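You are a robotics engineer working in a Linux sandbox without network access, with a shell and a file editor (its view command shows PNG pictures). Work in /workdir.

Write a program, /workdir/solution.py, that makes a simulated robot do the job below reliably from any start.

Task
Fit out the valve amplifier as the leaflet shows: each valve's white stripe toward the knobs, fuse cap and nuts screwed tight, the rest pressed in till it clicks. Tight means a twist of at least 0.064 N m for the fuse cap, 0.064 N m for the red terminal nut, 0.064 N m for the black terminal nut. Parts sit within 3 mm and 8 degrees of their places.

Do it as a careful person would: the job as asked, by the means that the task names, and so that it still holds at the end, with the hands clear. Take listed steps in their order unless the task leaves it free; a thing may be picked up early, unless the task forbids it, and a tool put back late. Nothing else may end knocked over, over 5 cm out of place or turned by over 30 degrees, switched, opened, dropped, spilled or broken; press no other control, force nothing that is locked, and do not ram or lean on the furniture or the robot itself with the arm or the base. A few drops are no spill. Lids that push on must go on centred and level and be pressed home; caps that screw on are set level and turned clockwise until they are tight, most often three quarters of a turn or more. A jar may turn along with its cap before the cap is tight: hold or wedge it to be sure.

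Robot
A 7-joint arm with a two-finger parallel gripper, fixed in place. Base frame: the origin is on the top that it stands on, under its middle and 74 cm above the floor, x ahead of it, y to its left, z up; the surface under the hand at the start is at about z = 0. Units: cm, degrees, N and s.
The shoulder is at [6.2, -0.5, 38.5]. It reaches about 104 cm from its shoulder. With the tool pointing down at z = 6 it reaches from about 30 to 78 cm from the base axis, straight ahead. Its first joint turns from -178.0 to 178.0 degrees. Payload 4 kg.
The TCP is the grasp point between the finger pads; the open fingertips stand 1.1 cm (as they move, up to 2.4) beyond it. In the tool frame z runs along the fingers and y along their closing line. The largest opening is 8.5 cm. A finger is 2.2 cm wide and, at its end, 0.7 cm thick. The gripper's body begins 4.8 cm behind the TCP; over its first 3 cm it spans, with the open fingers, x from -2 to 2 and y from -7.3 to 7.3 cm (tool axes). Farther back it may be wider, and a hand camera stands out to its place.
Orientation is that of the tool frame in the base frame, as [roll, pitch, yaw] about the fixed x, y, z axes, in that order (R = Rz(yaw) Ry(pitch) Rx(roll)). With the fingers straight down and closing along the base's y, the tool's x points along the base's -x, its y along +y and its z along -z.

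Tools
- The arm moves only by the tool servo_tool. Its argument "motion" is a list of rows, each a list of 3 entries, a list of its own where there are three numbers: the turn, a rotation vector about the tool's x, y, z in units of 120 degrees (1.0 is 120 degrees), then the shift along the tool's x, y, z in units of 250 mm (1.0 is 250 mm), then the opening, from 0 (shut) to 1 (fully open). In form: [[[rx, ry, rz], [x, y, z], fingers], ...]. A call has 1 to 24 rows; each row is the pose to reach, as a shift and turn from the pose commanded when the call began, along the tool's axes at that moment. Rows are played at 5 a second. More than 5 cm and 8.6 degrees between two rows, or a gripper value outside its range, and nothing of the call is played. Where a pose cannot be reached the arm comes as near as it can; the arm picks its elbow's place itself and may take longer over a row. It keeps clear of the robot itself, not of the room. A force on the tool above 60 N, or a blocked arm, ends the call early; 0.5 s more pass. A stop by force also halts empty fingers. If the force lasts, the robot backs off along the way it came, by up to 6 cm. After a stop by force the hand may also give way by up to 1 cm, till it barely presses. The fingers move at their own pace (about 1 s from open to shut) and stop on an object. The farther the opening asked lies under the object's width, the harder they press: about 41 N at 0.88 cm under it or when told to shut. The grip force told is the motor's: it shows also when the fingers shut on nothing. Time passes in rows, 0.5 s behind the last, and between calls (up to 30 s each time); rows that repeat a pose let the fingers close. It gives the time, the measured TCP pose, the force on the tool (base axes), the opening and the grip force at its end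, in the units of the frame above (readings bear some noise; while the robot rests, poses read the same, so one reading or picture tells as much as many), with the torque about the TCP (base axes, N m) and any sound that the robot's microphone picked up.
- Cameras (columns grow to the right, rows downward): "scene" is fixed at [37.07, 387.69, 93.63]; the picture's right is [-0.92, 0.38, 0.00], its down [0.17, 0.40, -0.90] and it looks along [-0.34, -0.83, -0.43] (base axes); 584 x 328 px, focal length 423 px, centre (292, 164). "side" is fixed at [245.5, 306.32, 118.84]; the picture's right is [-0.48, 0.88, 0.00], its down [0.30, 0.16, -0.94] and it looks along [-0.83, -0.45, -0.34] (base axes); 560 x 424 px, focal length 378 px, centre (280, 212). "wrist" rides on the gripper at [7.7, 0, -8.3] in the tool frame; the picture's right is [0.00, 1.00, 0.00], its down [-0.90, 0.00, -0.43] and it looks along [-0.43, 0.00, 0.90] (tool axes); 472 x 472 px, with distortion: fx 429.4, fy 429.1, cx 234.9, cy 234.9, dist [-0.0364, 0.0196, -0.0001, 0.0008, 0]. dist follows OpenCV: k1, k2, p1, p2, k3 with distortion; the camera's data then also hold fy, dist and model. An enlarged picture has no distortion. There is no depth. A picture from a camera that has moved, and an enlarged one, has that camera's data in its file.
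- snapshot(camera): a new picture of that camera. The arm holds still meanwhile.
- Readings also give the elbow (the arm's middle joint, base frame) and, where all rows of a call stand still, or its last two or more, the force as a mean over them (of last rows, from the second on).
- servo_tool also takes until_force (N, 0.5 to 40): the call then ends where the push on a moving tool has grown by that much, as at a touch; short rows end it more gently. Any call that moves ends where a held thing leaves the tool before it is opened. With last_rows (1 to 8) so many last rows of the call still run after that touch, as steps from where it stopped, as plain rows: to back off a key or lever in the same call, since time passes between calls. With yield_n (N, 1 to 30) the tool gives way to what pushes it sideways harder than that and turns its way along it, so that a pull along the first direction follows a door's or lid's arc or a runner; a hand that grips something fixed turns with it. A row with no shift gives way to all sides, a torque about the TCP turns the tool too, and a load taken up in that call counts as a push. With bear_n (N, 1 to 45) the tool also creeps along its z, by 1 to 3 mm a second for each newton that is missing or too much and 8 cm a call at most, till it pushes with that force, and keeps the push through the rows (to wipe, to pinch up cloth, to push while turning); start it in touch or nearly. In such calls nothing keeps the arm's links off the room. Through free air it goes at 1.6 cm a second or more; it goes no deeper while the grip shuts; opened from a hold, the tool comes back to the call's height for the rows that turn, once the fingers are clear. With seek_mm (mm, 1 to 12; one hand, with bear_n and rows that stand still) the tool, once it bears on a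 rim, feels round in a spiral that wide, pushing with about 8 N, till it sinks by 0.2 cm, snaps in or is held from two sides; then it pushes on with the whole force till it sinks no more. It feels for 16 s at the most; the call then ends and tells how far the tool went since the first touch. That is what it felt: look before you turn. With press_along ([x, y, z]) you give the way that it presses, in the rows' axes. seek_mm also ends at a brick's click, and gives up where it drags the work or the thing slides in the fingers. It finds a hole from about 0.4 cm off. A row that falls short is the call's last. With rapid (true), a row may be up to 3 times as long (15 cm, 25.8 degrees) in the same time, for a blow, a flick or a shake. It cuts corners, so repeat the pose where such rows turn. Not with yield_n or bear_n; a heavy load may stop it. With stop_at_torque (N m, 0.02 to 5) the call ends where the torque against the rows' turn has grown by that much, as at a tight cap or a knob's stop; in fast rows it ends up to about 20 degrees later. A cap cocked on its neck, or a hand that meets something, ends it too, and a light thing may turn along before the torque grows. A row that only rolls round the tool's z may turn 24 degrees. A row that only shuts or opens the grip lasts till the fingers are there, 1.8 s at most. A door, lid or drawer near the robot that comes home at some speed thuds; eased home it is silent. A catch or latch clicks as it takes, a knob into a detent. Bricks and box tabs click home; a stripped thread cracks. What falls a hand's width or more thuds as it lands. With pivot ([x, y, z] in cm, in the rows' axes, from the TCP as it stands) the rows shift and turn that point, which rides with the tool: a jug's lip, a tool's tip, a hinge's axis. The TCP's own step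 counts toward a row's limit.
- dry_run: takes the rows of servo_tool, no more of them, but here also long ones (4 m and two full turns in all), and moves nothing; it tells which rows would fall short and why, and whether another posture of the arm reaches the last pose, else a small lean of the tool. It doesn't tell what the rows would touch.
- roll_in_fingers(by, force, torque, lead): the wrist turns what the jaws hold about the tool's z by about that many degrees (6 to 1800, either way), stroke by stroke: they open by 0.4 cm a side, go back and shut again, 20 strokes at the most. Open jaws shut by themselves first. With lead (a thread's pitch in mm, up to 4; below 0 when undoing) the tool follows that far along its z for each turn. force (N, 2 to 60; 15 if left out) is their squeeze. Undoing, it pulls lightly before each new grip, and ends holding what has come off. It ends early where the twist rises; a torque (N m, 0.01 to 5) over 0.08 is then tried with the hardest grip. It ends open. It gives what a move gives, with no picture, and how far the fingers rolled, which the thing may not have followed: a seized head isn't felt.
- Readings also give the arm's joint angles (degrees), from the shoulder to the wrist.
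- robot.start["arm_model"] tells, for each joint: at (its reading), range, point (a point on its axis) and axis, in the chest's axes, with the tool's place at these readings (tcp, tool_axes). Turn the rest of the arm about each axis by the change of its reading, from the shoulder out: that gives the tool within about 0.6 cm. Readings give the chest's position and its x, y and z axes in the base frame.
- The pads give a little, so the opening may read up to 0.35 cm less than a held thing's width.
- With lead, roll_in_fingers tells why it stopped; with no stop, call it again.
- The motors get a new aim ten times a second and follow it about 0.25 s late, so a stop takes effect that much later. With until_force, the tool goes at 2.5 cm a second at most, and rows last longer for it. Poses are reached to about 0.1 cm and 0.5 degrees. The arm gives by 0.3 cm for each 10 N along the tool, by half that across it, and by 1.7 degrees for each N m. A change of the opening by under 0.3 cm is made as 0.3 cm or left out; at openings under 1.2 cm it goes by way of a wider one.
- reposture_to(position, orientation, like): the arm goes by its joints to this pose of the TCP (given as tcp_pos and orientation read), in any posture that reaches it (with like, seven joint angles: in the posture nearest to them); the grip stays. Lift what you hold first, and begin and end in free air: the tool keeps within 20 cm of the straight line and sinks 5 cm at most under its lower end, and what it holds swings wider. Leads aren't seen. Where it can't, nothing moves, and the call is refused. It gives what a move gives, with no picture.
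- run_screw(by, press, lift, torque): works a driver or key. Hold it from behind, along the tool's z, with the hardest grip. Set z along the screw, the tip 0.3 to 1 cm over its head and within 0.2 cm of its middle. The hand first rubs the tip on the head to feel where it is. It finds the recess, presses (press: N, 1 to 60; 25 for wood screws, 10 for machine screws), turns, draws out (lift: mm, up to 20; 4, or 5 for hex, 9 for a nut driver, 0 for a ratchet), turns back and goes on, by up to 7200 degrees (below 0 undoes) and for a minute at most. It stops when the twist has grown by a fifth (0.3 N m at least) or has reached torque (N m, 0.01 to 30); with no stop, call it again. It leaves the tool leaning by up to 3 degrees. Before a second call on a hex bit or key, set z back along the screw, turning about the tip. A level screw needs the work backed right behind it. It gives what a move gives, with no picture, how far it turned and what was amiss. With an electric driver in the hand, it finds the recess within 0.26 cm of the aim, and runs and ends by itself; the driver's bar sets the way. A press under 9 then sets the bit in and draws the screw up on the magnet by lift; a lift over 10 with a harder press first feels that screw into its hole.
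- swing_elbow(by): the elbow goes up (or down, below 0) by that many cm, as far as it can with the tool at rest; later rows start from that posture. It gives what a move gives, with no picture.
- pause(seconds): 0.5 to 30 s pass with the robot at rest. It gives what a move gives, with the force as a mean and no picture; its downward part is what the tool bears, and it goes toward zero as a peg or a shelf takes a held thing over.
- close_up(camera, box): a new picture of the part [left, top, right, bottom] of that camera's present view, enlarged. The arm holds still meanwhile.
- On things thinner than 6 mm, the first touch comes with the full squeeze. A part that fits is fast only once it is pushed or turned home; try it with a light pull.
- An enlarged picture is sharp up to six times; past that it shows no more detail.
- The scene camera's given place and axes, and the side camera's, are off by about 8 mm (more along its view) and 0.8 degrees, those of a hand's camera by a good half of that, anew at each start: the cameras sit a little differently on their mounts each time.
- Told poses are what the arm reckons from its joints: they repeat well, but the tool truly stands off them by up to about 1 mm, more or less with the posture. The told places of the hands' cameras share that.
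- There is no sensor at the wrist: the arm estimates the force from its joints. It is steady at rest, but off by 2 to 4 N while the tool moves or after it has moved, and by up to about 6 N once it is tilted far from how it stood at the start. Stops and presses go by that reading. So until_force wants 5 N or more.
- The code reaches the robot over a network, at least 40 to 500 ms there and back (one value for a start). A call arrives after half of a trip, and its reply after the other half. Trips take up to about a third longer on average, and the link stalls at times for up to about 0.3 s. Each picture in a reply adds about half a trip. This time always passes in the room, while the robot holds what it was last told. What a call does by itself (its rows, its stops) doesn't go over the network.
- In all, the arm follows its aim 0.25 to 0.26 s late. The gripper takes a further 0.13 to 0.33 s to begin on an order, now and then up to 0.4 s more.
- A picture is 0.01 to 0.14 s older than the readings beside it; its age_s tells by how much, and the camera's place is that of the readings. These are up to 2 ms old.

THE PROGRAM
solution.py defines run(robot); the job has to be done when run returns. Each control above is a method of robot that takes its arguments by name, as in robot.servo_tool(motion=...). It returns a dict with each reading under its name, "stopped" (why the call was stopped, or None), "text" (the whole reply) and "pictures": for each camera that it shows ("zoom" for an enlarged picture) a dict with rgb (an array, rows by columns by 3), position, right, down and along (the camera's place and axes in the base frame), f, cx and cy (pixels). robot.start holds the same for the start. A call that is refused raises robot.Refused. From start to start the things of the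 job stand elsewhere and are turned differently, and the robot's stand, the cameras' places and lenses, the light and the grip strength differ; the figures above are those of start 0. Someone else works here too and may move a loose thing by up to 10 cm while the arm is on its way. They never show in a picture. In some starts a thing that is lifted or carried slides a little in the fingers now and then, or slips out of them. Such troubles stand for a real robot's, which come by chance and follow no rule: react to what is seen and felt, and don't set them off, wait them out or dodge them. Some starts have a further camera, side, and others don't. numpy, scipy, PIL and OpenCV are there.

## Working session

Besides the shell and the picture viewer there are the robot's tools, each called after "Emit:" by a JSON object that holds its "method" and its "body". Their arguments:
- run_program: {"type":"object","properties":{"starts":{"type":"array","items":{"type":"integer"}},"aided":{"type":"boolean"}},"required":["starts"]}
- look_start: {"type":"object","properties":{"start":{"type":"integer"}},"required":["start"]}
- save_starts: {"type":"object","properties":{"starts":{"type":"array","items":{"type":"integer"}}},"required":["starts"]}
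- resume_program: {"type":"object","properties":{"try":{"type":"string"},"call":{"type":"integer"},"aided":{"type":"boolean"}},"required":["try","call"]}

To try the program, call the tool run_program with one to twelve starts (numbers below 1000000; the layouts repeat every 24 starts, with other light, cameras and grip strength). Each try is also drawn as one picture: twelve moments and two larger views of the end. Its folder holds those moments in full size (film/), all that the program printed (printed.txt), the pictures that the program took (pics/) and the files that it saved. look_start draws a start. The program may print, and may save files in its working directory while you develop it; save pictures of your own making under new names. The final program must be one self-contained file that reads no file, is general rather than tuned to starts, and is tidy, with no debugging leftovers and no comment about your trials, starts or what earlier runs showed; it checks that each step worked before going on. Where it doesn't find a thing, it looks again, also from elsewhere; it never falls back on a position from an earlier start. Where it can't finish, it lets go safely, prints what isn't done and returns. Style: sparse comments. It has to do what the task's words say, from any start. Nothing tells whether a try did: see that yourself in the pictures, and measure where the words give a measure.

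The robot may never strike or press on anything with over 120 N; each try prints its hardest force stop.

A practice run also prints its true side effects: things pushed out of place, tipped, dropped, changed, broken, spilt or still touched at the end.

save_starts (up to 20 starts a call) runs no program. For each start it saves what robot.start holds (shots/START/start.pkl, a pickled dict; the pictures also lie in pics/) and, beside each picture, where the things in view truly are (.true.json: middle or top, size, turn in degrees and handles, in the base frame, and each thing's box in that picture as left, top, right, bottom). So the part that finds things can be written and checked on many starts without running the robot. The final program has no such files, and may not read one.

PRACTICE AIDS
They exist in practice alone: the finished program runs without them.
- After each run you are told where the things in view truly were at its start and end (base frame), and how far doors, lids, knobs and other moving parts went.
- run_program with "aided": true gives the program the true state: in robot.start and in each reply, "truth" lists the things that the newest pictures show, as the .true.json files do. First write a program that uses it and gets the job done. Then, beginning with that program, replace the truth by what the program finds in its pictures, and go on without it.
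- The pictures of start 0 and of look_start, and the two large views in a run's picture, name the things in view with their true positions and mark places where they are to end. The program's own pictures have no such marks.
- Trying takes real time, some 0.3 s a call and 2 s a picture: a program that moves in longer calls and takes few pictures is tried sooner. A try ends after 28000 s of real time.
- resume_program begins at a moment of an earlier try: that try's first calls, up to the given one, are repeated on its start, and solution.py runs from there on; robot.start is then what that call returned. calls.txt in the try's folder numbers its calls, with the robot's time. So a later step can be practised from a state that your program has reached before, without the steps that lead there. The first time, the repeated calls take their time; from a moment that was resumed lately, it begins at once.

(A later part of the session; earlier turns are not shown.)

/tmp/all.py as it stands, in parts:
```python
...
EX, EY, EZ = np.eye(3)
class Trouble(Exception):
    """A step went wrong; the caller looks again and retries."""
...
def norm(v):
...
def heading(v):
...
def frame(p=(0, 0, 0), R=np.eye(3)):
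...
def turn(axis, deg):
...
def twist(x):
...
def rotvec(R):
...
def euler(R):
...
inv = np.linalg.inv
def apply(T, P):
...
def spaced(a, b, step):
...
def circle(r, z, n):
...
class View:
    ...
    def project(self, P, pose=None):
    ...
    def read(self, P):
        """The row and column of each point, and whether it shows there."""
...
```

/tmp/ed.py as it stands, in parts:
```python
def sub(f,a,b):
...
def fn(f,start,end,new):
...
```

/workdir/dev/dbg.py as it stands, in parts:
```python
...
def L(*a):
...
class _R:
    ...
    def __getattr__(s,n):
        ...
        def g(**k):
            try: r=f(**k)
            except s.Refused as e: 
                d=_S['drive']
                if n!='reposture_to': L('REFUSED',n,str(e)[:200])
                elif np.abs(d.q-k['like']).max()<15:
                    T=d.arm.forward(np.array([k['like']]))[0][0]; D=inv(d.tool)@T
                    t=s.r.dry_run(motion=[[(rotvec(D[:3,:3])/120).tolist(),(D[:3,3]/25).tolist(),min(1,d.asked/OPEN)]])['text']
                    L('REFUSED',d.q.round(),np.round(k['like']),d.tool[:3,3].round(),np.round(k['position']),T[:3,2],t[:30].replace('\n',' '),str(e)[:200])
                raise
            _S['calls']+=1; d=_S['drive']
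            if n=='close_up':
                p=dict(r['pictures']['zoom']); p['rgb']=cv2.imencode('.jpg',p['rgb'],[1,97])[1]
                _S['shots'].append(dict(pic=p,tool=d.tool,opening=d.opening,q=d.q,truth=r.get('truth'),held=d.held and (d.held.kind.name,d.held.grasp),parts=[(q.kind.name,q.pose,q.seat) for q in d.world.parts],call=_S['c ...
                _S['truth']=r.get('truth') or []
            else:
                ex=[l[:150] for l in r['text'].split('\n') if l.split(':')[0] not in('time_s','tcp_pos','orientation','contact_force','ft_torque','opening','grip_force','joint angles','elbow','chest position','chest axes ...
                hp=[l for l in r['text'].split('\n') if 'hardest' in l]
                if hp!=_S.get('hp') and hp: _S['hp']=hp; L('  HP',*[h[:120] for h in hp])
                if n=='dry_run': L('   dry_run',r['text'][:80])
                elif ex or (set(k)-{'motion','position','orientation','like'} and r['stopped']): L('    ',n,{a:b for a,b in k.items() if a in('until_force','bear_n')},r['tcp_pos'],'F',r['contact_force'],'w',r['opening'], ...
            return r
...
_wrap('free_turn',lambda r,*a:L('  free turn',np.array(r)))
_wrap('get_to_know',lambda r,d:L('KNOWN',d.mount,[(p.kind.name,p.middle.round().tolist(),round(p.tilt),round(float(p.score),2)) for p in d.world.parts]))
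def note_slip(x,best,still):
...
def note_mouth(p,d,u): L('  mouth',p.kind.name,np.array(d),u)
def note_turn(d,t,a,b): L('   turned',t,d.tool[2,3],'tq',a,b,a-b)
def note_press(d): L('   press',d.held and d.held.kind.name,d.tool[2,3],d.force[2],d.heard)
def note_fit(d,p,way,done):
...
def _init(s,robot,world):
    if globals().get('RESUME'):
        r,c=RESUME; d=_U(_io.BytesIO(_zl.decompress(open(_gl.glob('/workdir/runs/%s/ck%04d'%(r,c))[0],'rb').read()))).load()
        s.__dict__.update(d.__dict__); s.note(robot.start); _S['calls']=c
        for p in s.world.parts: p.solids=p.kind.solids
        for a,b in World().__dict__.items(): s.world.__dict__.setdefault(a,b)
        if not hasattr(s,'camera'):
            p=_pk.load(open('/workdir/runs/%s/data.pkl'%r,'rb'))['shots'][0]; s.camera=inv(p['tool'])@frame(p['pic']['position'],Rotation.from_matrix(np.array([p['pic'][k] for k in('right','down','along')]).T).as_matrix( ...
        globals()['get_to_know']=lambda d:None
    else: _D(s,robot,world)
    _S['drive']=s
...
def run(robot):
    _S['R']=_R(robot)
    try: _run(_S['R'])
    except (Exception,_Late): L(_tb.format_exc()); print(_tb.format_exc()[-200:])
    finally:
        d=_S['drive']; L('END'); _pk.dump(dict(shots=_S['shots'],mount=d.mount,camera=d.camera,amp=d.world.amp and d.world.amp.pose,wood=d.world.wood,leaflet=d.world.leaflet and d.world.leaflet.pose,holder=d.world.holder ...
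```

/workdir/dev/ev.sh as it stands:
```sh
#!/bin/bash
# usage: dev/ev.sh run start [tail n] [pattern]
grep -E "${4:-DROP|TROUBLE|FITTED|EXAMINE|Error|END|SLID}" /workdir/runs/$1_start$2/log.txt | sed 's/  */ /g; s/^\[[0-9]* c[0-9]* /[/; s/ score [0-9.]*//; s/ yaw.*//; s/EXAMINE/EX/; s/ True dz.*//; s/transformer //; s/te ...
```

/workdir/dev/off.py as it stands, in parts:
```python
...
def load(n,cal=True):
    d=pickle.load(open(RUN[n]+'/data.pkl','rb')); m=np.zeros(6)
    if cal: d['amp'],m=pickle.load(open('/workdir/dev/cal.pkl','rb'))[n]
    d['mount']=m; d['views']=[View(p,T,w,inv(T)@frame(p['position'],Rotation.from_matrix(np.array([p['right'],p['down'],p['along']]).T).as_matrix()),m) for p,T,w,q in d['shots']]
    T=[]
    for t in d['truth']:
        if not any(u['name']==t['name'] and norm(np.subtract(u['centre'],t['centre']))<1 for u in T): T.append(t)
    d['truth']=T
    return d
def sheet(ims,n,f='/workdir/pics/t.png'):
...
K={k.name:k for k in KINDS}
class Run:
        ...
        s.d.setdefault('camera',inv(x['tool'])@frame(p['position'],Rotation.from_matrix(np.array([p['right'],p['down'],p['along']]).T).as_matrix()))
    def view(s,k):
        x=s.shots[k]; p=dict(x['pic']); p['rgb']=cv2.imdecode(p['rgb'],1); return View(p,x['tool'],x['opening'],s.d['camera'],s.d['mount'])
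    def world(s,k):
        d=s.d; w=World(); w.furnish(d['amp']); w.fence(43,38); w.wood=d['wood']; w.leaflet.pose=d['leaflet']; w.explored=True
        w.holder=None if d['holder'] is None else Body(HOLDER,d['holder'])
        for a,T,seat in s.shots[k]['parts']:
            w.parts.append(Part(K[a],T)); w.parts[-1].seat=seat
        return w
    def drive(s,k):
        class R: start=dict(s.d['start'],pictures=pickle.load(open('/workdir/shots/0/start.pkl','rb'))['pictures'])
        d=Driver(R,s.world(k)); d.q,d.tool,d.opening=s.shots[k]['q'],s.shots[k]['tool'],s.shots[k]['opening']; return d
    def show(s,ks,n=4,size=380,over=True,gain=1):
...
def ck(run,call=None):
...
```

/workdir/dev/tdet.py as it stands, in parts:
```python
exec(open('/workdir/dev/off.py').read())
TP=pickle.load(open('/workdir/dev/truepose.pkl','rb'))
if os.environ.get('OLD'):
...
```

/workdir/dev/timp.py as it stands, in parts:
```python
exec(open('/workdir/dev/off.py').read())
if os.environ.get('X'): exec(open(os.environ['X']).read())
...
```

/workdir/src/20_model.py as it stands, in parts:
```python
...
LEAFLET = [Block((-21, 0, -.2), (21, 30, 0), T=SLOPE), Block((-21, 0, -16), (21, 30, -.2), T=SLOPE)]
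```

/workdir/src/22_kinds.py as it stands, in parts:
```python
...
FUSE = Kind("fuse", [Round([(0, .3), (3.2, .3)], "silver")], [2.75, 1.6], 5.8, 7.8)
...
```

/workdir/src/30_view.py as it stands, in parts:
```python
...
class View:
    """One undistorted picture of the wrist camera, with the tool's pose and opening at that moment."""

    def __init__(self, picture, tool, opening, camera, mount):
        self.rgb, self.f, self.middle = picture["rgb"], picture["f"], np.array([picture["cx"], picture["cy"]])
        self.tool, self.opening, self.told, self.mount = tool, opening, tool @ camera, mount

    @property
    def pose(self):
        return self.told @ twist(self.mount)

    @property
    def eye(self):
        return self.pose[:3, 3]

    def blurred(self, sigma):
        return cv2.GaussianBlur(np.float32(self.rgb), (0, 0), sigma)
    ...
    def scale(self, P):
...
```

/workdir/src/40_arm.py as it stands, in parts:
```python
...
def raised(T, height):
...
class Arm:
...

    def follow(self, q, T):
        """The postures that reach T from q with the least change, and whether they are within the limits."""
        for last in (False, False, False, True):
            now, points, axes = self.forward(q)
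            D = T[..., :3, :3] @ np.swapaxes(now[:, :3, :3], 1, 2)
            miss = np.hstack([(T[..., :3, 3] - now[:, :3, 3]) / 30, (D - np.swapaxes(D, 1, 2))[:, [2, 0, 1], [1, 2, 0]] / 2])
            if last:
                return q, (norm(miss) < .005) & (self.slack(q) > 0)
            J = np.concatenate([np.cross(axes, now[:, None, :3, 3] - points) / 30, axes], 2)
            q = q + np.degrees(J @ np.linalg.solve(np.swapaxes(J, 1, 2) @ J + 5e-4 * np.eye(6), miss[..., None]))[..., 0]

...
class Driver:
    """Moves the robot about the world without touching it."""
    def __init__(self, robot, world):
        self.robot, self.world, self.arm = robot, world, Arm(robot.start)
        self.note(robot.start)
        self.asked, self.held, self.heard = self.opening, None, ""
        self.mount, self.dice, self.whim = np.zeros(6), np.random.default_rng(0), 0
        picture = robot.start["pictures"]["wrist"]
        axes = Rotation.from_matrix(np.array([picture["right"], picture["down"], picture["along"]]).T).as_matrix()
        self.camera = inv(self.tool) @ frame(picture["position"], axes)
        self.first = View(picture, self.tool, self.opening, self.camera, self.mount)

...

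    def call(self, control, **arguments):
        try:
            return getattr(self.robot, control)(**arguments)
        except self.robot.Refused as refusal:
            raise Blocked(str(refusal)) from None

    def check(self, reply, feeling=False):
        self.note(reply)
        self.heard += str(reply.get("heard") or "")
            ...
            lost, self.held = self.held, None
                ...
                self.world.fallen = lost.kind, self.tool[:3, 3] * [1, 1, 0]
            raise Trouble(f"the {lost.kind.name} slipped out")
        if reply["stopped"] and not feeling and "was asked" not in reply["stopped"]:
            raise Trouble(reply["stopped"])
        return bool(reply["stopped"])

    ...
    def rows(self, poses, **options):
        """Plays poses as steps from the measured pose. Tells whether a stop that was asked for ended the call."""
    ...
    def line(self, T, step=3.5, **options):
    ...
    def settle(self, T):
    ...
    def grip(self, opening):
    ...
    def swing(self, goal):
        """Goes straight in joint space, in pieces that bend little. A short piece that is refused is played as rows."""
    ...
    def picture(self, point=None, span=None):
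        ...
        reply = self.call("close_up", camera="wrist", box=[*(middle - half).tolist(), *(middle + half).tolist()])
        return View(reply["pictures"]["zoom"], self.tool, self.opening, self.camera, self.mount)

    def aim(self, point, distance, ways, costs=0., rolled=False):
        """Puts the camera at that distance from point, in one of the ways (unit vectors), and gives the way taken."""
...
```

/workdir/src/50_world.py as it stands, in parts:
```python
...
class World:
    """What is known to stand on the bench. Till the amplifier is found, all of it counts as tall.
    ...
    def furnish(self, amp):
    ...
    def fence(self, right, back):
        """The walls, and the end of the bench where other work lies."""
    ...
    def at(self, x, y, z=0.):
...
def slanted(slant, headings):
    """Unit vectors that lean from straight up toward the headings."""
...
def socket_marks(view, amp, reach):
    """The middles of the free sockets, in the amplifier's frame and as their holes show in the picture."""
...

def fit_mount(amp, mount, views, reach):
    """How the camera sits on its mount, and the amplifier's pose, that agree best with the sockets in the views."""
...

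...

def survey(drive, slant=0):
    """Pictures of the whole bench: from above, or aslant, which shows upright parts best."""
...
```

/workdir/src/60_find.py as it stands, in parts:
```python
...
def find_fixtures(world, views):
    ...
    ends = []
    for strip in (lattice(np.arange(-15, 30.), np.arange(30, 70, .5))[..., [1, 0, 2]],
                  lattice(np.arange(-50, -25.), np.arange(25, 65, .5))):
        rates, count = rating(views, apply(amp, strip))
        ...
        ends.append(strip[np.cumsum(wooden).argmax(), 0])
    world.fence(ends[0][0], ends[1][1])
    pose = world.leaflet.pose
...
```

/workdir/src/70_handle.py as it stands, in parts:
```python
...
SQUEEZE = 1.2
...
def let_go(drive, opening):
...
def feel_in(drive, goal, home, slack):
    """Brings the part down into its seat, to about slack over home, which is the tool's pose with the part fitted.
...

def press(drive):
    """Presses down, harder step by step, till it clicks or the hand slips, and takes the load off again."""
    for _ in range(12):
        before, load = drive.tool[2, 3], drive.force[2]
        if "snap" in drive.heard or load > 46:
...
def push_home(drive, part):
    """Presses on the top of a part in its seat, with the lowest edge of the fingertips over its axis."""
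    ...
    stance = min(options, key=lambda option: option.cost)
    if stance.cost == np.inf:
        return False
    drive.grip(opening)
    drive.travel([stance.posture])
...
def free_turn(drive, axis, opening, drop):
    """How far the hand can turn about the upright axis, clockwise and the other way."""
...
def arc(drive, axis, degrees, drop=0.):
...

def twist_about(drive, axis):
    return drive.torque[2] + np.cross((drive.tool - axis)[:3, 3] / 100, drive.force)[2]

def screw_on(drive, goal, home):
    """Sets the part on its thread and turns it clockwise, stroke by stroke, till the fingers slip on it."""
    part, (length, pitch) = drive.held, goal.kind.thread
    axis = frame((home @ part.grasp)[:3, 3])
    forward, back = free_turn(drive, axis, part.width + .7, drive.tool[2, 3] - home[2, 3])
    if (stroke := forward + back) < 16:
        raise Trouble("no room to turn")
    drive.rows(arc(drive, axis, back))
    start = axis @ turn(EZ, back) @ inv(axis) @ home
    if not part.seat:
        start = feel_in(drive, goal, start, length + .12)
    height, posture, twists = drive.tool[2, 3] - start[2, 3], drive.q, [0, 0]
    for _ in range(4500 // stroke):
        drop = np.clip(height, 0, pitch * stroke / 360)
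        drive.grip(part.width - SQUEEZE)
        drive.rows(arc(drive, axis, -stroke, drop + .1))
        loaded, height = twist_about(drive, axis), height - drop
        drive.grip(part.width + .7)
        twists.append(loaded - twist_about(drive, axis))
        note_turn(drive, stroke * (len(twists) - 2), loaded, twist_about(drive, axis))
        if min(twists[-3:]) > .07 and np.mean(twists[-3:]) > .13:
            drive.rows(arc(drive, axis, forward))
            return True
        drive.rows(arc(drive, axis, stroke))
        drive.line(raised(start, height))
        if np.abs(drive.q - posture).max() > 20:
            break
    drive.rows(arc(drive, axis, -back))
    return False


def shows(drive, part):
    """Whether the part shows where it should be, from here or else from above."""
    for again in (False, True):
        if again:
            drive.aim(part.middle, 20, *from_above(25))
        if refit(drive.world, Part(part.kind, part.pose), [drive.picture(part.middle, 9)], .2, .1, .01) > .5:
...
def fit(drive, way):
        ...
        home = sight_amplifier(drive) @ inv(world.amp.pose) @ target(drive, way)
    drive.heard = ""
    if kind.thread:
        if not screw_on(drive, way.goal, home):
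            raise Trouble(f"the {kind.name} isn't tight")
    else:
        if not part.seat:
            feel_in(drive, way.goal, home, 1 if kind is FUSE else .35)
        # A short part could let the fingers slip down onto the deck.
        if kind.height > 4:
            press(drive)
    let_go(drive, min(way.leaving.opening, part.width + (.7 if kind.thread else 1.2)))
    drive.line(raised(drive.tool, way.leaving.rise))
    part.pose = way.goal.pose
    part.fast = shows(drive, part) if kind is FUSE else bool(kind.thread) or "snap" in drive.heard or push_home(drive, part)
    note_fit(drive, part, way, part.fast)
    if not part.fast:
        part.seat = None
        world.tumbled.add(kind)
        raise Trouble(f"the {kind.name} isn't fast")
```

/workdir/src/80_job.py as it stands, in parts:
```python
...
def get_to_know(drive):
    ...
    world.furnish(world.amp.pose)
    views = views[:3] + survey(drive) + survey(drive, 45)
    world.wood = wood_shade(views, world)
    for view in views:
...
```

```bash
cd /workdir && export OMP_NUM_THREADS=1 OPENBLAS_NUM_THREADS=1 && cat > /tmp/a.py <<'E'
exec(open('/workdir/dev/off.py').read())
TP=pickle.load(open('/workdir/dev/truepose.pkl','rb')); cal=pickle.load(open('/workdir/dev/cal.pkl','rb'))
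for n in sorted(TP):
    A=cal[n][0]; H=[(a,apply(inv(A)@T,K[a].hull)) for a,T in TP[n]]
    a=max(H,key=lambda h:h[1][:,0].max()); b=max(H,key=lambda h:h[1][:,1].max())
    print(n,round(heading(A[:3,0])),a[0][:12],a[1][:,0].max().round(1),b[0][:12],b[1][:,1].max().round(1),end=' | ' if n%2==0 else '\n')
for r in '032_start32 032_start36 032_start39 032_start40 032_start41 032_start42 032_start43 032_start72'.split():
    w=ck(r,100).world; print(r,[ (s.centre-s.extent)[k].round(1) for k,s in enumerate(w.walls.solids[:2])])
R=Run('032_start39'); ims=[]
for k in [9,10,41,42,52,53,54,55]:
    v=R.view(k); im=np.ascontiguousarray(np.float32(v.rgb))*1.6
    for u,c in((43,(0,255,0)),(44,(255,0,0)),(45,(0,255,255))):
        for p in v.project(apply(R.d['amp'],spaced([u,-10,0],[u,38,0],1.))): cv2.circle(im,tuple(np.int32(p)),1,c,-1)
    cv2.putText(im,str(k),(4,16),0,.55,(0,255,0),2); ims.append(cv2.resize(im,(400,400)))
sheet(ims,4)
E
python3 /tmp/a.py
```

```text
0 -135 black termin 40.0 transformer  27.2 | 1 -90 transformer  42.8 valve shield 29.6
2 -135 capacitor 39.6 valve shield 31.0 | 3 -135 fuse cap 41.3 transformer  34.3
4 -90 capacitor 39.6 capacitor 28.3 | 5 -90 small knob 42.2 small valve 29.9
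6 -135 capacitor 40.1 small valve 31.4 | 7 -135 large knob 41.5 small valve 33.9
8 -90 transformer  42.5 small valve 27.8 | 9 -135 transformer  41.4 capacitor 27.2
10 -90 fuse cap 39.6 transformer  29.3 | 11 -90 fuse cap 41.8 small valve 31.7
12 -135 large knob 41.1 valve shield 34.0 | 13 -90 capacitor 39.6 transformer  30.4
14 -135 fuse cap 40.1 large valve 30.6 | 15 -135 capacitor 44.4 large valve 25.0
16 -135 capacitor 42.6 capacitor 34.9 | 17 -135 capacitor 41.7 transformer  30.2
18 -90 transformer  41.7 red terminal 32.4 | 19 -135 black termin 38.0 valve shield 31.0
032_start32 [np.float64(43.0), np.float64(38.0)]
032_start36 [np.float64(43.0), np.float64(38.0)]
032_start39 [np.float64(42.5), np.float64(37.5)]
032_start40 [np.float64(43.0), np.float64(38.0)]
032_start41 [np.float64(43.0), np.float64(38.0)]
032_start42 [np.float64(43.0), np.float64(38.0)]
032_start43 [np.float64(43.0), np.float64(38.0)]
032_start72 [np.float64(43.0), np.float64(38.0)]
```

View /workdir/pics/t.png

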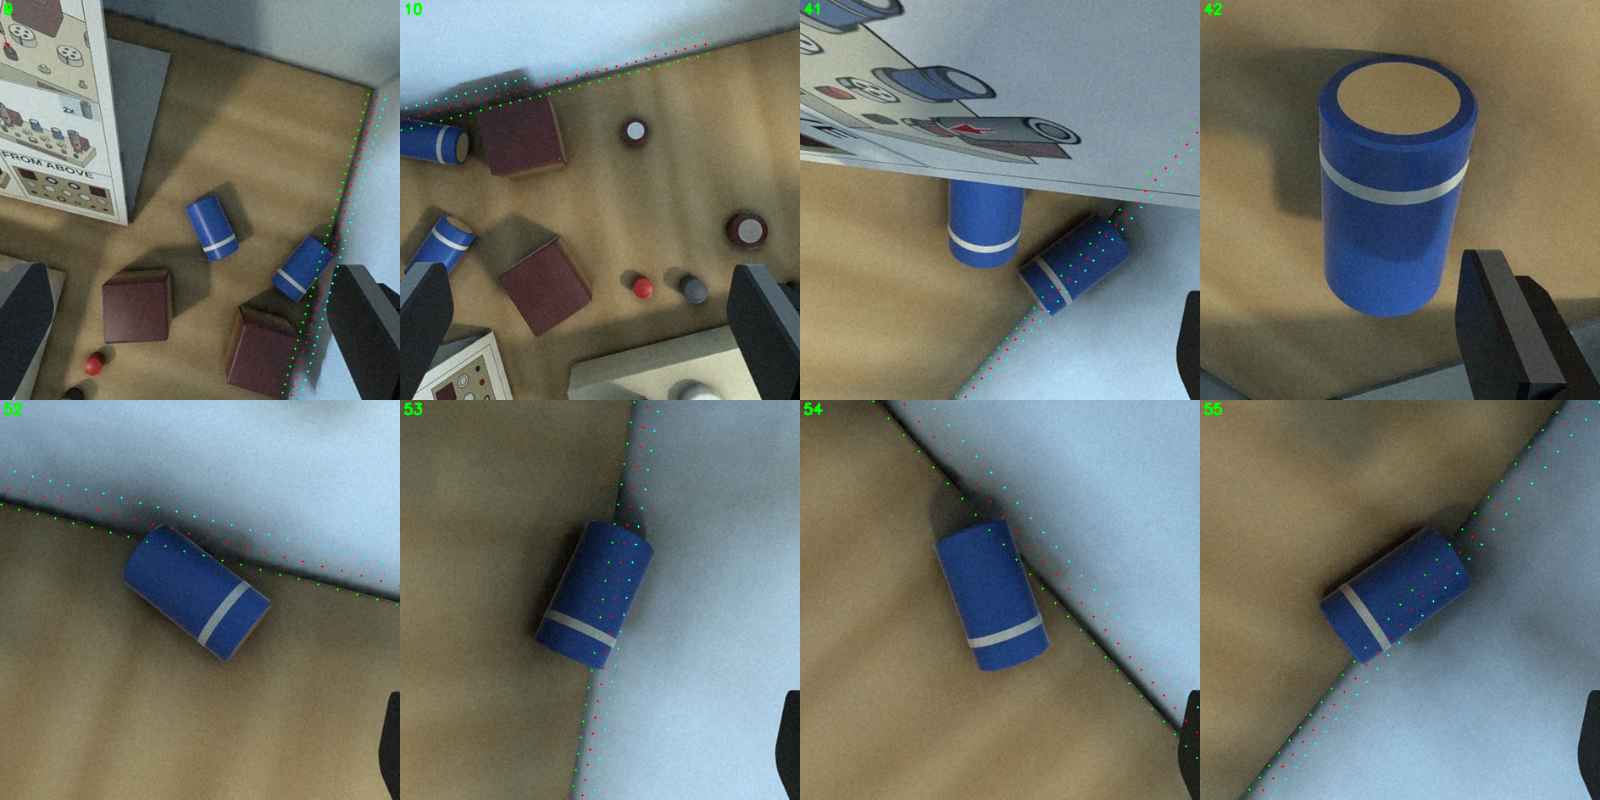

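```bash
cd /workdir && for f in runs/02[38]_*/log.txt runs/032_*/log.txt; do n=$(grep -c 'took w' $f); echo "$(basename $(dirname $f)) lifts=$n slid=$(grep -c SLID $f) $(grep 'slipped out' $f | sed 's/^\[[0-9]* //; s/ p[0-9]*\] TROUBLE the//; s/ slipped out//' | tr '\n' ';')"; done; dev/ev.sh 032 42 14; dev/ev.sh 032 72 8; dev/ev.sh 032 75 8
```

```text
023_start0 lifts=13 slid=0 
023_start1 lifts=3 slid=0 
023_start2 lifts=6 slid=0 
023_start4 lifts=5 slid=0 
023_start6 lifts=3 slid=0 
023_start7 lifts=25 slid=0 
028_start24 lifts=9 slid=5 
028_start29 lifts=13 slid=4 
028_start31 lifts=9 slid=4 c502 fuse cap;
028_start33 lifts=27 slid=3 
028_start35 lifts=17 slid=1 
028_start37 lifts=7 slid=1 
028_start38 lifts=13 slid=2 c75 transformer cover;c416 red terminal nut;
032_start32 lifts=28 slid=6 c1144 large valve;c1252 large valve;
032_start34 lifts=0 slid=0 
032_start36 lifts=31 slid=6 c783 small knob;
032_start39 lifts=4 slid=0 
032_start40 lifts=19 slid=0 
032_start41 lifts=27 slid=0 
032_start42 lifts=28 slid=2 c1997 valve shield;c2055 valve shield;
032_start43 lifts=28 slid=0 
032_start72 lifts=23 slid=3 c1290 valve shield;
032_start75 lifts=8 slid=2 c318 fuse;c345 fuse;
[p182] TROUBLE no free way there
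[p184] EX valve shield [-2.4 40.1 2.0] tilt 90.0 90
[p184] TROUBLE no free way there
[p186] EX valve shield [-2.4 40.1 2.0] tilt 90.0 90
[p186] TROUBLE no free way there
[p188] EX valve shield [-2.5 40.1 2.0] tilt 90.0 90
[p188] TROUBLE no free way there
[p190] EX valve shield [-2.4 40.1 2.0] tilt 90.0 90
[p190] TROUBLE no free way there
[p192] EX valve shield [-2.4 40.1 2.0] tilt 90.0 90
[p192] TROUBLE no free way there
[p194] EX valve shield [-2.4 40.1 2.0] tilt 90.0 90
[p194] TROUBLE no free way there
[p194] END
[p177] inhand SLID [ 0. 2.1 -0.3] 0.3 0.2 362 err [ 0.0 -0.0 -0.3] tilt 0.2 2
[p180] FITTED small valve
[p182] EX valve shield [35.9 18.5 2.0] tilt 90.0 90
[p187] EX valve shield [35.2 35.3 4.8] tilt 0.0 0
[p192] FITTED valve shield
[p194] EX valve shield [19.7 8.7 2.0] tilt 90.0 90
[p196] TROUBLE the valve shield slipped out
[p251] END
[p90] TROUBLE no way to grip the fuse
[p92] EX fuse [14.5 3.0 0.2] tilt 90.0 90
[p92] TROUBLE no way to grip the fuse
[p94] EX fuse [14.5 3.0 0.3] tilt 90.0 90
[p94] TROUBLE no way to grip the fuse
[p96] EX fuse [14.5 3.0 0.3] tilt 90.0 90
[p96] TROUBLE no way to grip the fuse
[p96] END
```

```bash
cd /workdir && show(){ echo "== $1"; grep -B4 'slipped out' runs/$1/log.txt | grep -E 'took|left|thud|heard|slipped' | sed 's/  */ /g; s/^\[[0-9]* /[/' | cut -c1-170;  grep -A40 'slipped out' runs/$1/log.txt | grep -m2 EXAMINE | sed 's/  */ /g; s/^\[[0-9]* /[/' | cut -c1-70; }; for r in 028_start31 028_start38 032_start32 032_start36 032_start42 032_start72 032_start75; do show $r; done; sed -n '1283,1292p' runs/032_start72/calls.txt | cut -c1-150
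```

```text
== 028_start31
[c502 p132] TROUBLE the fuse cap slipped out
[c510 p134] EXAMINE fuse cap [38.74 2.09 1.15] NONE
[c517 p137] EXAMINE fuse cap [30.86 2.16 1.15] NONE
== 028_start38
[c74 p30] took w 5.6 5.6
[c75 p30] servo_tool {} [17.99, -35.88, 18.45] F [2.2, -1.3, 1.2] w 4.45 stopped in row 5: the held thing left the tool; the commanded pose is now the measured one
[c75 p30] TROUBLE the transformer cover slipped out
[c414 p87] took w 1.84 1.89
[c416 p87] reposture_to {} [2.17, -22.34, 15.61] F [1.5, -1.2, -0.9] w 0.65 heard: thud stopped: the held thing left the tool; the commanded pose is now the measured one
[c416 p87] TROUBLE the red terminal nut slipped out
[c80 p32] EXAMINE transformer cover [ 17.99 -35.88 2.9 ] score 0.75 er
[c119 p40] EXAMINE transformer cover [ 24.39 -48.39 2.87] score 0.7 er
== 032_start32
[c1143 p183] took w 3.33 3.3
[c1144 p183] servo_tool {} [45.48, 32.14, 17.09] F [0.0, 0.9, 1.8] w 2.13 heard: thud stopped in row 5: the held thing left the tool; the commanded pose is now the measur
[c1144 p183] TROUBLE the large valve slipped out
[c1251 p205] took w 4.28 4.44
[c1252 p205] servo_tool {} [41.34, 60.76, 16.51] F [0.7, 1.1, 1.8] w 3.25 stopped in row 4: the held thing left the tool; the commanded pose is now the measured one
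[c1252 p205] TROUBLE the large valve slipped out
[c1152 p186] EXAMINE large valve [46.88 39.06 2.13] score 0.78 err [-0
[c1190 p193] EXAMINE large valve [ 6.91 54.04 5.95] score 0.88 err [-0
== 032_start36
[c780 p120] took w 2.36 2.38
[c783 p120] reposture_to {} [24.06, -38.56, 19.92] F [3.8, -2.4, 1.4] w 1.21 heard: thud stopped: the held thing left the tool; the commanded pose is now the measured one
[c783 p120] TROUBLE the small knob slipped out
[c790 p123] EXAMINE small knob [ 21.76 -42.34 1.19] score 0.93 err [ 0
== 032_start42
[c1996 p164] took w 4.08 4.1
[c1997 p164] servo_tool {} [10.61, 26.07, 17.18] F [3.1, -1.0, 0.5] w 2.92 stopped in row 5: the held thing left the tool; the commanded pose is now the measured one
[c1997 p164] TROUBLE the valve shield slipped out
[c2052 p175] took w 4.08 4.1
[c2055 p175] reposture_to {} [5.36, 44.06, 29.81] F [2.7, -0.1, 0.2] w 2.92 heard: thud stopped: the held thing left the tool; the commanded pose is now the measured one
[c2055 p175] TROUBLE the valve shield slipped out
[c2006 p167] EXAMINE valve shield [15.24 26.79 2.05] score 1.03 err [ 
[c2038 p173] EXAMINE valve shield [ 4.98 44.01 4.19] score 0.92 err [ 
== 032_start72
[c1287 p196] took w 4.09 4.1
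[c1290 p196] reposture_to {} [26.54, 20.91, 21.15] F [1.1, -1.9, -0.3] w 2.92 heard: thud stopped: the held thing left the tool; the commanded pose is now the measured on
[c1290 p196] TROUBLE the valve shield slipped out
== 032_start75
[c317 p70] took w 0.59 0.6
[c318 p70] servo_tool {} [47.22, 5.2, 18.24] F [-1.1, -1.0, 0.2] w 0.0 stopped in row 5: the held thing left the tool; the commanded pose is now the measured one
[c318 p70] TROUBLE the fuse slipped out
[c339 p75] took w 0.57 0.6
[c345 p75] TROUBLE the fuse slipped out
[c325 p73] EXAMINE fuse [46.36 4.5 0.3 ] score 0.57 err [-0.03 0.04 -0
[c352 p78] EXAMINE fuse [14.58 3.1 0.3 ] score 0.67 err [-0.03 0.05 0.
1283 2836.0 s servo_tool
1284 2837.2 s servo_tool
1285 2838.4 s servo_tool
1286 2840.2 s servo_tool
1287 2840.4 s close_up
1288 2842.6 s servo_tool
1289 2844.0 s reposture_to
1290 2852.2 s reposture_to
1291 2854.3 s servo_tool
1292 2864.3 s reposture_to
```

```bash
cd /workdir && cat > /tmp/e.py <<'E'
exec(open('/workdir/dev/ed.py').read())
fn('30_view.py','''    """One undistorted picture''','''    @property
    def eye(self):''','''    """One undistorted picture of the wrist camera, with the arm's readings at that moment."""

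    def __init__(self, picture, drive):
        self.rgb, self.f, self.middle = picture["rgb"], picture["f"], np.array([picture["cx"], picture["cy"]])
        self.told, self.q, self.opening = drive.told, drive.q, drive.opening
        self.tool, self.pose = drive.tool, drive.tool @ drive.camera

''')
sub('40_arm.py','''    def follow(self, q, T):''','''    def corrected(self, told, q, offsets):
        """Where the tool truly is, if the joints stand off their readings by offsets."""
        return self.forward(q + offsets)[0] @ inv(self.forward(q)[0]) @ told

    def follow(self, q, T):''')
fn('40_arm.py','''        self.note(robot.start)
''','''    def call(self''','''        self.mount, self.offsets, self.dice, self.whim = np.zeros(6), np.zeros(7), np.random.default_rng(0), 0
        self.note(robot.start)
        self.asked, self.held, self.heard = self.opening, None, ""
        picture = robot.start["pictures"]["wrist"]
        axes = Rotation.from_matrix(np.array([picture["right"], picture["down"], picture["along"]]).T).as_matrix()
        self.camera = self.told_camera = inv(self.told) @ frame(picture["position"], axes)
        self.first = View(picture, self)

    def note(self, reply):
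        self.told = frame(reply["tcp_pos"], Rotation.from_euler("xyz", reply["orientation"], degrees=True).as_matrix())
        self.q, self.opening = np.array(reply["joint angles"], float), reply["opening"]
        self.tool, self.force = self.arm.corrected(self.told, self.q[None], self.offsets)[0], np.array(reply["contact_force"])

    def adjust(self, mount, offsets, views):
        self.mount, self.offsets, self.camera = mount, offsets, self.told_camera @ twist(mount)
        for moment in (self, *views):
            moment.tool = self.arm.corrected(moment.told, moment.q[None], offsets)[0]
        for view in views:
            view.pose = view.tool @ self.camera

''')
sub('40_arm.py','''        if reply["stopped"] and not feeling and "was asked" not in reply["stopped"]:
''','''        if reply["stopped"] and not feeling and not any(word in reply["stopped"] for word in ("asked", "left the tool")):
''')
sub('40_arm.py','''View(reply["pictures"]["zoom"], self.tool, self.opening, self.camera, self.mount)''','''View(reply["pictures"]["zoom"], self)''')
fn('50_world.py','def fit_mount','def survey','''def fit_mount(drive, views, reach):
    """Fits the camera's mount, the joints' zeros and the amplifier's pose to the sockets. Tells how many views show any."""
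    amp = drive.world.amp
    shots = [(view, *map(np.array, zip(*marks))) for view in views if (marks := socket_marks(view, amp.pose, reach))]
    if not shots:
        return 0
    told, q = np.array([view.told for view, _, _ in shots]), np.array([view.q for view, _, _ in shots])

    def posed(x):
        return amp.pose @ twist([*x[13:16], 0, 0, x[16]])

    def misses(x):
        out = [x[:6] / [.4, .4, .7, .5, .5, .5], x[6:13] / .07, x[13:] / 2, [posed(x)[2, 3] / .04]]
        for (view, P, uv), eye in zip(shots, drive.arm.corrected(told, q, x[6:13]) @ drive.told_camera @ twist(x[:6])):
            W = apply(posed(x), P)
            miss = (view.project(W, eye) - uv) / view.scale(W[0])
            out += [(miss - miss.mean(0)).ravel() / .015, miss.mean(0) / .025]
        return np.hstack(out)

    x = least_squares(misses, np.r_[drive.mount, drive.offsets, np.zeros(4)], loss="soft_l1", f_scale=2).x
    amp.pose = posed(x)
    drive.adjust(x[:6], x[6:13], views)
    return len(shots)


def calibrate(drive, views):
    for x, distance, slant, way in ((0, 30, 0, 0), (-3, 28, 30, 200), (0, 22, 20, 70), (6, 20, 8, 180),
                                    (-3, 18, 5, 0), (-5, 21, 25, 250), (-7, 19, 25, 180)):
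        fit_mount(drive, views, 1.5 if len(views) < 4 else .6)
        ways = slanted(slant, way + heading(drive.world.amp.pose[:3, 0]) + np.array([0, 30, -30, 60, -60]))
        with suppress(Trouble):
            drive.aim(drive.world.at(x, -.4, 7), distance, ways, np.arange(5) * .2, rolled=True)
            views.append(drive.picture())
    if fit_mount(drive, views, .6) < 4:
        raise Trouble("the sockets aren't in sight")


''')
sub('80_job.py','''    views = views[:3] + survey(drive) + survey(drive, 45)
''','''    bench = survey(drive) + survey(drive, 45)
    for reach in (.6, .3):
        fit_mount(drive, views + bench, reach)
    world.furnish(world.amp.pose)
    views = views[:3] + bench
''')
sub('60_find.py','''np.arange(30, 70, .5))''','''np.arange(30, 70, .25))''')
sub('60_find.py','''np.arange(25, 65, .5))''','''np.arange(25, 65, .25))''')
sub('60_find.py','''world.fence(ends[0][0], ends[1][1])''','''world.fence(ends[0][0] + .4, ends[1][1] + .4)''')
fn('70_handle.py','def twist_about','def shows','''def screw_on(drive, goal, home):
    """Sets the part on its thread and turns it clockwise till several strokes in a row meet a stop at once."""
    part, (length, pitch) = drive.held, goal.kind.thread
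    axis = frame((home @ part.grasp)[:3, 3])
    forward, back = free_turn(drive, axis, part.width + .7, drive.tool[2, 3] - home[2, 3])
    if (stroke := forward + back) < 24:
        raise Trouble("no room to turn")
    drive.rows(arc(drive, axis, back))
    start = axis @ turn(EZ, back) @ inv(axis) @ home
    if not part.seat:
        start = feel_in(drive, goal, start, length + .12)
    height, posture, stalls = drive.tool[2, 3] - start[2, 3], drive.q, 0
    for _ in range(4500 // stroke):
        drop = np.clip(height, 0, pitch * stroke / 360)
        drive.grip(part.width - SQUEEZE)
        begun, height = drive.tool, height - drop
        stopped = drive.rows(arc(drive, axis, -stroke, drop + .1), stop_at_torque=.13)
        turned = norm(rotvec(begun[:3, :3].T @ drive.tool[:3, :3]))
        stalls = stalls + 1 if stopped and turned < 15 else 0
        note_turn(drive, stroke * (_ + 1), stopped, turned, height)
        if stopped:
            # Once the part is tight, the fingers slip on it.
            drive.rows(arc(drive, axis, turned - stroke, drive.tool[2, 3] - begun[2, 3] + drop + .1))
        drive.grip(part.width + .7)
        if stalls >= 4 and height < .05:
            drive.rows(arc(drive, axis, forward))
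            return True
        drive.rows(arc(drive, axis, stroke))
        drive.line(raised(start, height))
        if np.abs(drive.q - posture).max() > 20:
            break
    drive.rows(arc(drive, axis, -back))
    return False


''')
sub('70_handle.py','''        press(drive)
    drive.line(raised(stance.tool, stance.rise))
    return "snap" in drive.heard
''','''        part.fast = press(drive)
    drive.settle(raised(stance.tool, stance.rise))
''')
sub('70_handle.py','''    if stance.cost == np.inf:
        return False
''','''    if stance.cost == np.inf:
        return
''')
fn('70_handle.py','''    drive.heard = ""
''',None,'''    drive.heard = ""
    if kind.thread:
        if not screw_on(drive, way.goal, home):
            raise Trouble(f"the {kind.name} isn't tight")
    elif not part.seat:
        feel_in(drive, way.goal, home, 1 if kind is FUSE else .35)
    # Pressing a short part could let the fingers slip down onto the deck.
    part.fast = bool(kind.thread) or "snap" in drive.heard or kind.height > 4 and press(drive)
    let_go(drive, min(way.leaving.opening, part.width + (.7 if kind.thread else 1.2)))
    drive.line(raised(drive.tool, way.leaving.rise))
    part.pose = way.goal.pose
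    if kind is FUSE:
        part.fast = shows(drive, part)
    elif not part.fast:
        push_home(drive, part)
    note_fit(drive, part, way, part.fast)
    if not part.fast:
        part.seat = None
        world.tumbled.add(kind)
        raise Trouble(f"the {kind.name} isn't fast")
''')
sub('dev/dbg.py',"def note_turn(d,t,a,b): L('   turned',t,d.tool[2,3],'tq',a,b,a-b)","def note_turn(d,t,s,a,h): L('   turned',t,d.tool[2,3],s and round(a),'h',h)")
sub('dev/dbg.py',"dict(pic=p,tool=d.tool,","dict(pic=p,told=d.told,tool=d.tool,")
sub('dev/dbg.py',"mount=d.mount,camera=d.camera,","mount=d.mount,offsets=d.offsets,camera=d.told_camera,")
sub('dev/dbg.py',"L('KNOWN',d.mount,","L('KNOWN',d.mount,d.offsets,[round((s.centre-s.extent)[k],1) for k,s in enumerate(d.world.walls.solids[:2])],")
sub('dev/dbg.py',"s.__dict__.update(d.__dict__); s.note","s.__dict__.update(d.__dict__)\n        if not hasattr(s,'offsets'): s.offsets=np.zeros(7); s.told_camera=s.camera; s.camera=s.camera@twist(s.mount); s.first.pose=np.eye(4); s.world.leaflet.solids=LEAFLET\n        s.note")
fn('dev/dbg.py',"        if not hasattr(s,'camera'):","        globals()['get_to_know']","")
fn('dev/off.py',"    def view(s,k):","    def world(s,k):","""        s.arm=Arm(s.d['start'])
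    def view(s,k):
        x=s.shots[k]; p=dict(x['pic']); p['rgb']=cv2.imdecode(p['rgb'],1)
        class D: told=x.get('told',x['tool']); q=x['q']; opening=x['opening']; tool=s.arm.corrected(told,q[None],s.d.get('offsets',0))[0]; camera=s.d['camera']@twist(s.d['mount'])
        return View(p,D)
""")
sub('dev/off.py',"w.fence(43,38)","w.fence(43.3,38.3)")
sub('dev/off.py',"s.shots[k]['opening']; return d","s.shots[k]['opening']; d.told=s.shots[k].get('told',d.tool); d.told_camera=s.d['camera']; d.adjust(s.d['mount'],s.d.get('offsets',np.zeros(7)),[]); return d")
E
python3 /tmp/e.py && grep -n "torque\|\.told\|\.mount" src/*.py | cut -c1-140; cat dev/drop.py dev/tplan.py
cat > /tmp/x.py <<'E'
def run(robot):
    d=Driver(robot,World()); q0=np.array([0,20,0,90,0,70,0.]); d.swing(q0); t=robot.pause(seconds=.5)['time_s']
    t1=robot.pause(seconds=.5)['time_s']; print('pause',round(t1-t,2)); t=t1; q=q0.copy(); s=1
    for j,a in ((0,3),(0,6),(0,10),(0,20),(0,40),(6,40),(6,80)):
        q[j]+=s*a; s=-s; T=d.arm.forward(q[None])[0][0]
        r=robot.reposture_to(position=T[:3,3].tolist(),orientation=euler(T[:3,:3]),like=q.tolist()); print(j,a,round(r['time_s']-t,2),end='; '); t=r['time_s']
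E
dev/build.sh /tmp/x.py
```

```text
src/30_view.py:8:        self.told, self.q, self.opening = drive.told, drive.q, drive.opening
src/40_arm.py:96:        self.mount, self.offsets, self.dice, self.whim = np.zeros(6), np.zeros(7), np.random.default_rng(0), 0
src/40_arm.py:101:        self.camera = self.told_camera = inv(self.told) @ frame(picture["position"], axes)
src/40_arm.py:105:        self.told = frame(reply["tcp_pos"], Rotation.from_euler("xyz", reply["orientation"], degrees=True).as_matrix())
src/40_arm.py:107:        self.tool, self.force = self.arm.corrected(self.told, self.q[None], self.offsets)[0], np.array(reply["contact_forc
src/40_arm.py:110:        self.mount, self.offsets, self.camera = mount, offsets, self.told_camera @ twist(mount)
src/40_arm.py:112:            moment.tool = self.arm.corrected(moment.told, moment.q[None], offsets)[0]
src/50_world.py:145:    told, q = np.array([view.told for view, _, _ in shots]), np.array([view.q for view, _, _ in shots])
src/50_world.py:152:        for (view, P, uv), eye in zip(shots, drive.arm.corrected(told, q, x[6:13]) @ drive.told_camera @ twist(x[:6])):
src/50_world.py:158:    x = least_squares(misses, np.r_[drive.mount, drive.offsets, np.zeros(4)], loss="soft_l1", f_scale=2).x
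src/70_handle.py:216:        stopped = drive.rows(arc(drive, axis, -stroke, drop + .1), stop_at_torque=.13)
LIMIT=2300
_rg=np.random.default_rng(int(_tm.time()*1000)%100000); _dropped={}
_pool=[s for s in STEPS if s in (STEPS[0],STEPS[2],STEPS[4],STEPS[5],STEPS[6],STEPS[7],STEPS[8],STEPS[9],STEPS[10],STEPS[11],STEPS[14],STEPS[16])]
if 'POOL' in globals(): _pool=[STEPS[k] for k in POOL]
STEPS[:]=[_pool[k] for k in _rg.permutation(len(_pool))]
if STEPS[4:] and (FUSE,(-14,FRONT)) in STEPS and (CAP,(-14,FRONT)) in STEPS: STEPS.remove([(FUSE,(-14,FRONT)),(CAP,(-14,FRONT))][_rg.integers(2)])
_carry=carry
def carry(drive,way,height):
    k=drive.held.kind
    if _dropped.get(k,0)<1:
        _dropped[k]=1
        drive.line(raised(drive.tool,way.taking.rise))
        stops=drive.route(way.leaving.posture)
        if stops: drive.swing(drive.q+(stops[0]-drive.q)*_rg.random()**2*.9)
        a=_rg.normal(0,1,3)*[1,1,0]*.6; P=[frame(a*j)@drive.tool for j in (1,2,3,4)]; L('DROP',k.name,apply(inv(drive.world.amp.pose),drive.tool[:3,3]))
        r=drive.call('servo_tool',motion=drive.motion(P,drive.held.width+.8)); drive.note(r); drive.grip(drive.asked)
    return _carry(drive,way,height)
def screw_on(drive,goal,home):
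    feel_in(drive,goal,home,goal.kind.thread[0]+.12); return True
exec(open('/workdir/dev/off.py').read())
TP=pickle.load(open('/workdir/dev/truepose.pkl','rb'))
def mk(n):
    d=load(n); w=World(); w.furnish(d['amp']); w.fence(43,38); w.explored=True; w.parts=[Part(K[a],T) for a,T in TP[n]]
    for t in d['truth']:
        if t['name']=='valve holder': w.holder=Body(HOLDER,frame([*t['centre'][:2],0],rot(EZ,t['yaw'])))
    class R: start=dict(d['start'],pictures=pickle.load(open('/workdir/shots/0/start.pkl','rb'))['pictures'])
    return Driver(R,w),w
def desc(p): 
    return 'none' if not p else '%.1f h%.1f lean%d/%d o+%.1f'%(p.cost,apply(p.hold.tool,EZ*(tip(p.hold.width)-1))[2],angle(p.taking.tool[:3,2],-EZ),angle(p.leaving.tool[:3,2],-EZ),p.taking.opening-p.hold.width)
if __name__=='__main__':
  for n in map(int,sys.argv[1:]):
    dr,w=mk(n); print('==',n)
    for kind,at in STEPS:
        t0=time.time(); part=[p for p in w.parts if p.kind is kind and not p.seat][0]
        goal=Part(kind,w.amp.pose@frame((*at,kind.home))); goal.seat=at; o=[]
        for _ in range(3):
            p=plan(dr,part,[goal],7 if part.tilt>45 else 20) if part.tilt<45 or not kind.keyed else None
            if p: o.append('SEAT '+desc(p)); break
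            p=detour(dr,part)
            o.append(('via ' if p and p.goal.tilt<45 else 'LAY ')+desc(p))
            if not p: break
            part.pose=p.goal.pose
        part.pose=goal.pose; part.seat=at
        if os.environ.get('V') or not p or max(float(x.split()[1]) for x in o)>12 or not o[-1].startswith('SEAT'): print(' ',kind.name,'%.0fs'%(time.time()-t0),o,flush=True)
```

Emit:
{"method": "run_program", "body": {"starts": [0], "aided": true}}

```text
start 0: the program ran to its end; ended at 28 s after 10 calls; force stops 0; side effects: none; picture: runs/037_start0/film.png
truly, at the start (base frame, cm): fuse middle [47.1, 5.5, 1.6], turned -135.0 degrees; transformer cover middle [15.4, -35.3, 2.9], turned -49.0 degrees; small valve middle [62.5, 18.8, 1.4], turned -2.0 degrees; small valve middle [73.5, 5.9, 1.4], turned -126.0 degrees; valve shield middle [19.7, 8.4, 2.1], turned 17.0 degrees; valve shield middle [35.9, 18.4, 2.1], turned 38.0 degrees; medium valve middle [49.9, -6.9, 1.8], turned -84.0 degrees; large valve middle [65.5, 12.7, 5.9], turned 139.0 degrees; large valve middle [51.8, 19.7, 2.0], turned -84.0 degrees; valve holder middle [54.5, 7.8, 0.8], turned -135.0 degrees; leaflet middle [47.6, -27.8, 13.3], turned -135.0 degrees; thumb wheel middle [68.9, 13.8, 0.4], turned -135.0 degrees; amplifier chassis middle [28.3, -8.5, 5.3], turned -135.0 degrees; tailpiece middle [70.9, 19.9, 0.6], turned -135.0 degrees
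truly, at the end (base frame, cm): fuse middle [47.1, 5.5, 1.6], turned -135.0 degrees; transformer cover middle [15.4, -35.3, 2.9], turned -49.0 degrees; capacitor middle [6.2, -17.4, 1.8], turned -60.0 degrees; lamp lens middle [30.8, 28.9, 0.8], turned 19.0 degrees; small knob middle [27.4, -29.0, 0.9], turned 25.0 degrees; small valve middle [62.5, 18.8, 1.4], turned -2.0 degrees; small valve middle [73.5, 5.9, 1.4], turned -126.0 degrees; valve shield middle [19.7, 8.4, 2.1], turned 17.0 degrees; valve shield middle [35.9, 18.4, 2.1], turned 38.0 degrees; medium valve middle [49.9, -6.9, 1.8], turned -84.0 degrees; large valve middle [65.5, 12.7, 5.9], turned 139.0 degrees; large valve middle [51.8, 19.7, 2.0], turned -84.0 degrees; orange knob middle [55.4, 27.1, 0.8], turned -135.0 degrees; switch tip middle [59.7, 22.9, 0.9], turned -135.0 degrees; valve holder middle [54.5, 7.8, 0.8], turned -135.0 degrees; thumb wheel middle [64.7, 18.0, 0.4], turned -135.0 degrees
pause 1.2
0 3 1.2; 0 6 1.2; 0 10 1.5; 0 20 1.9; 0 40 2.7; 6 40 3.0; 6 80 5.0;
```

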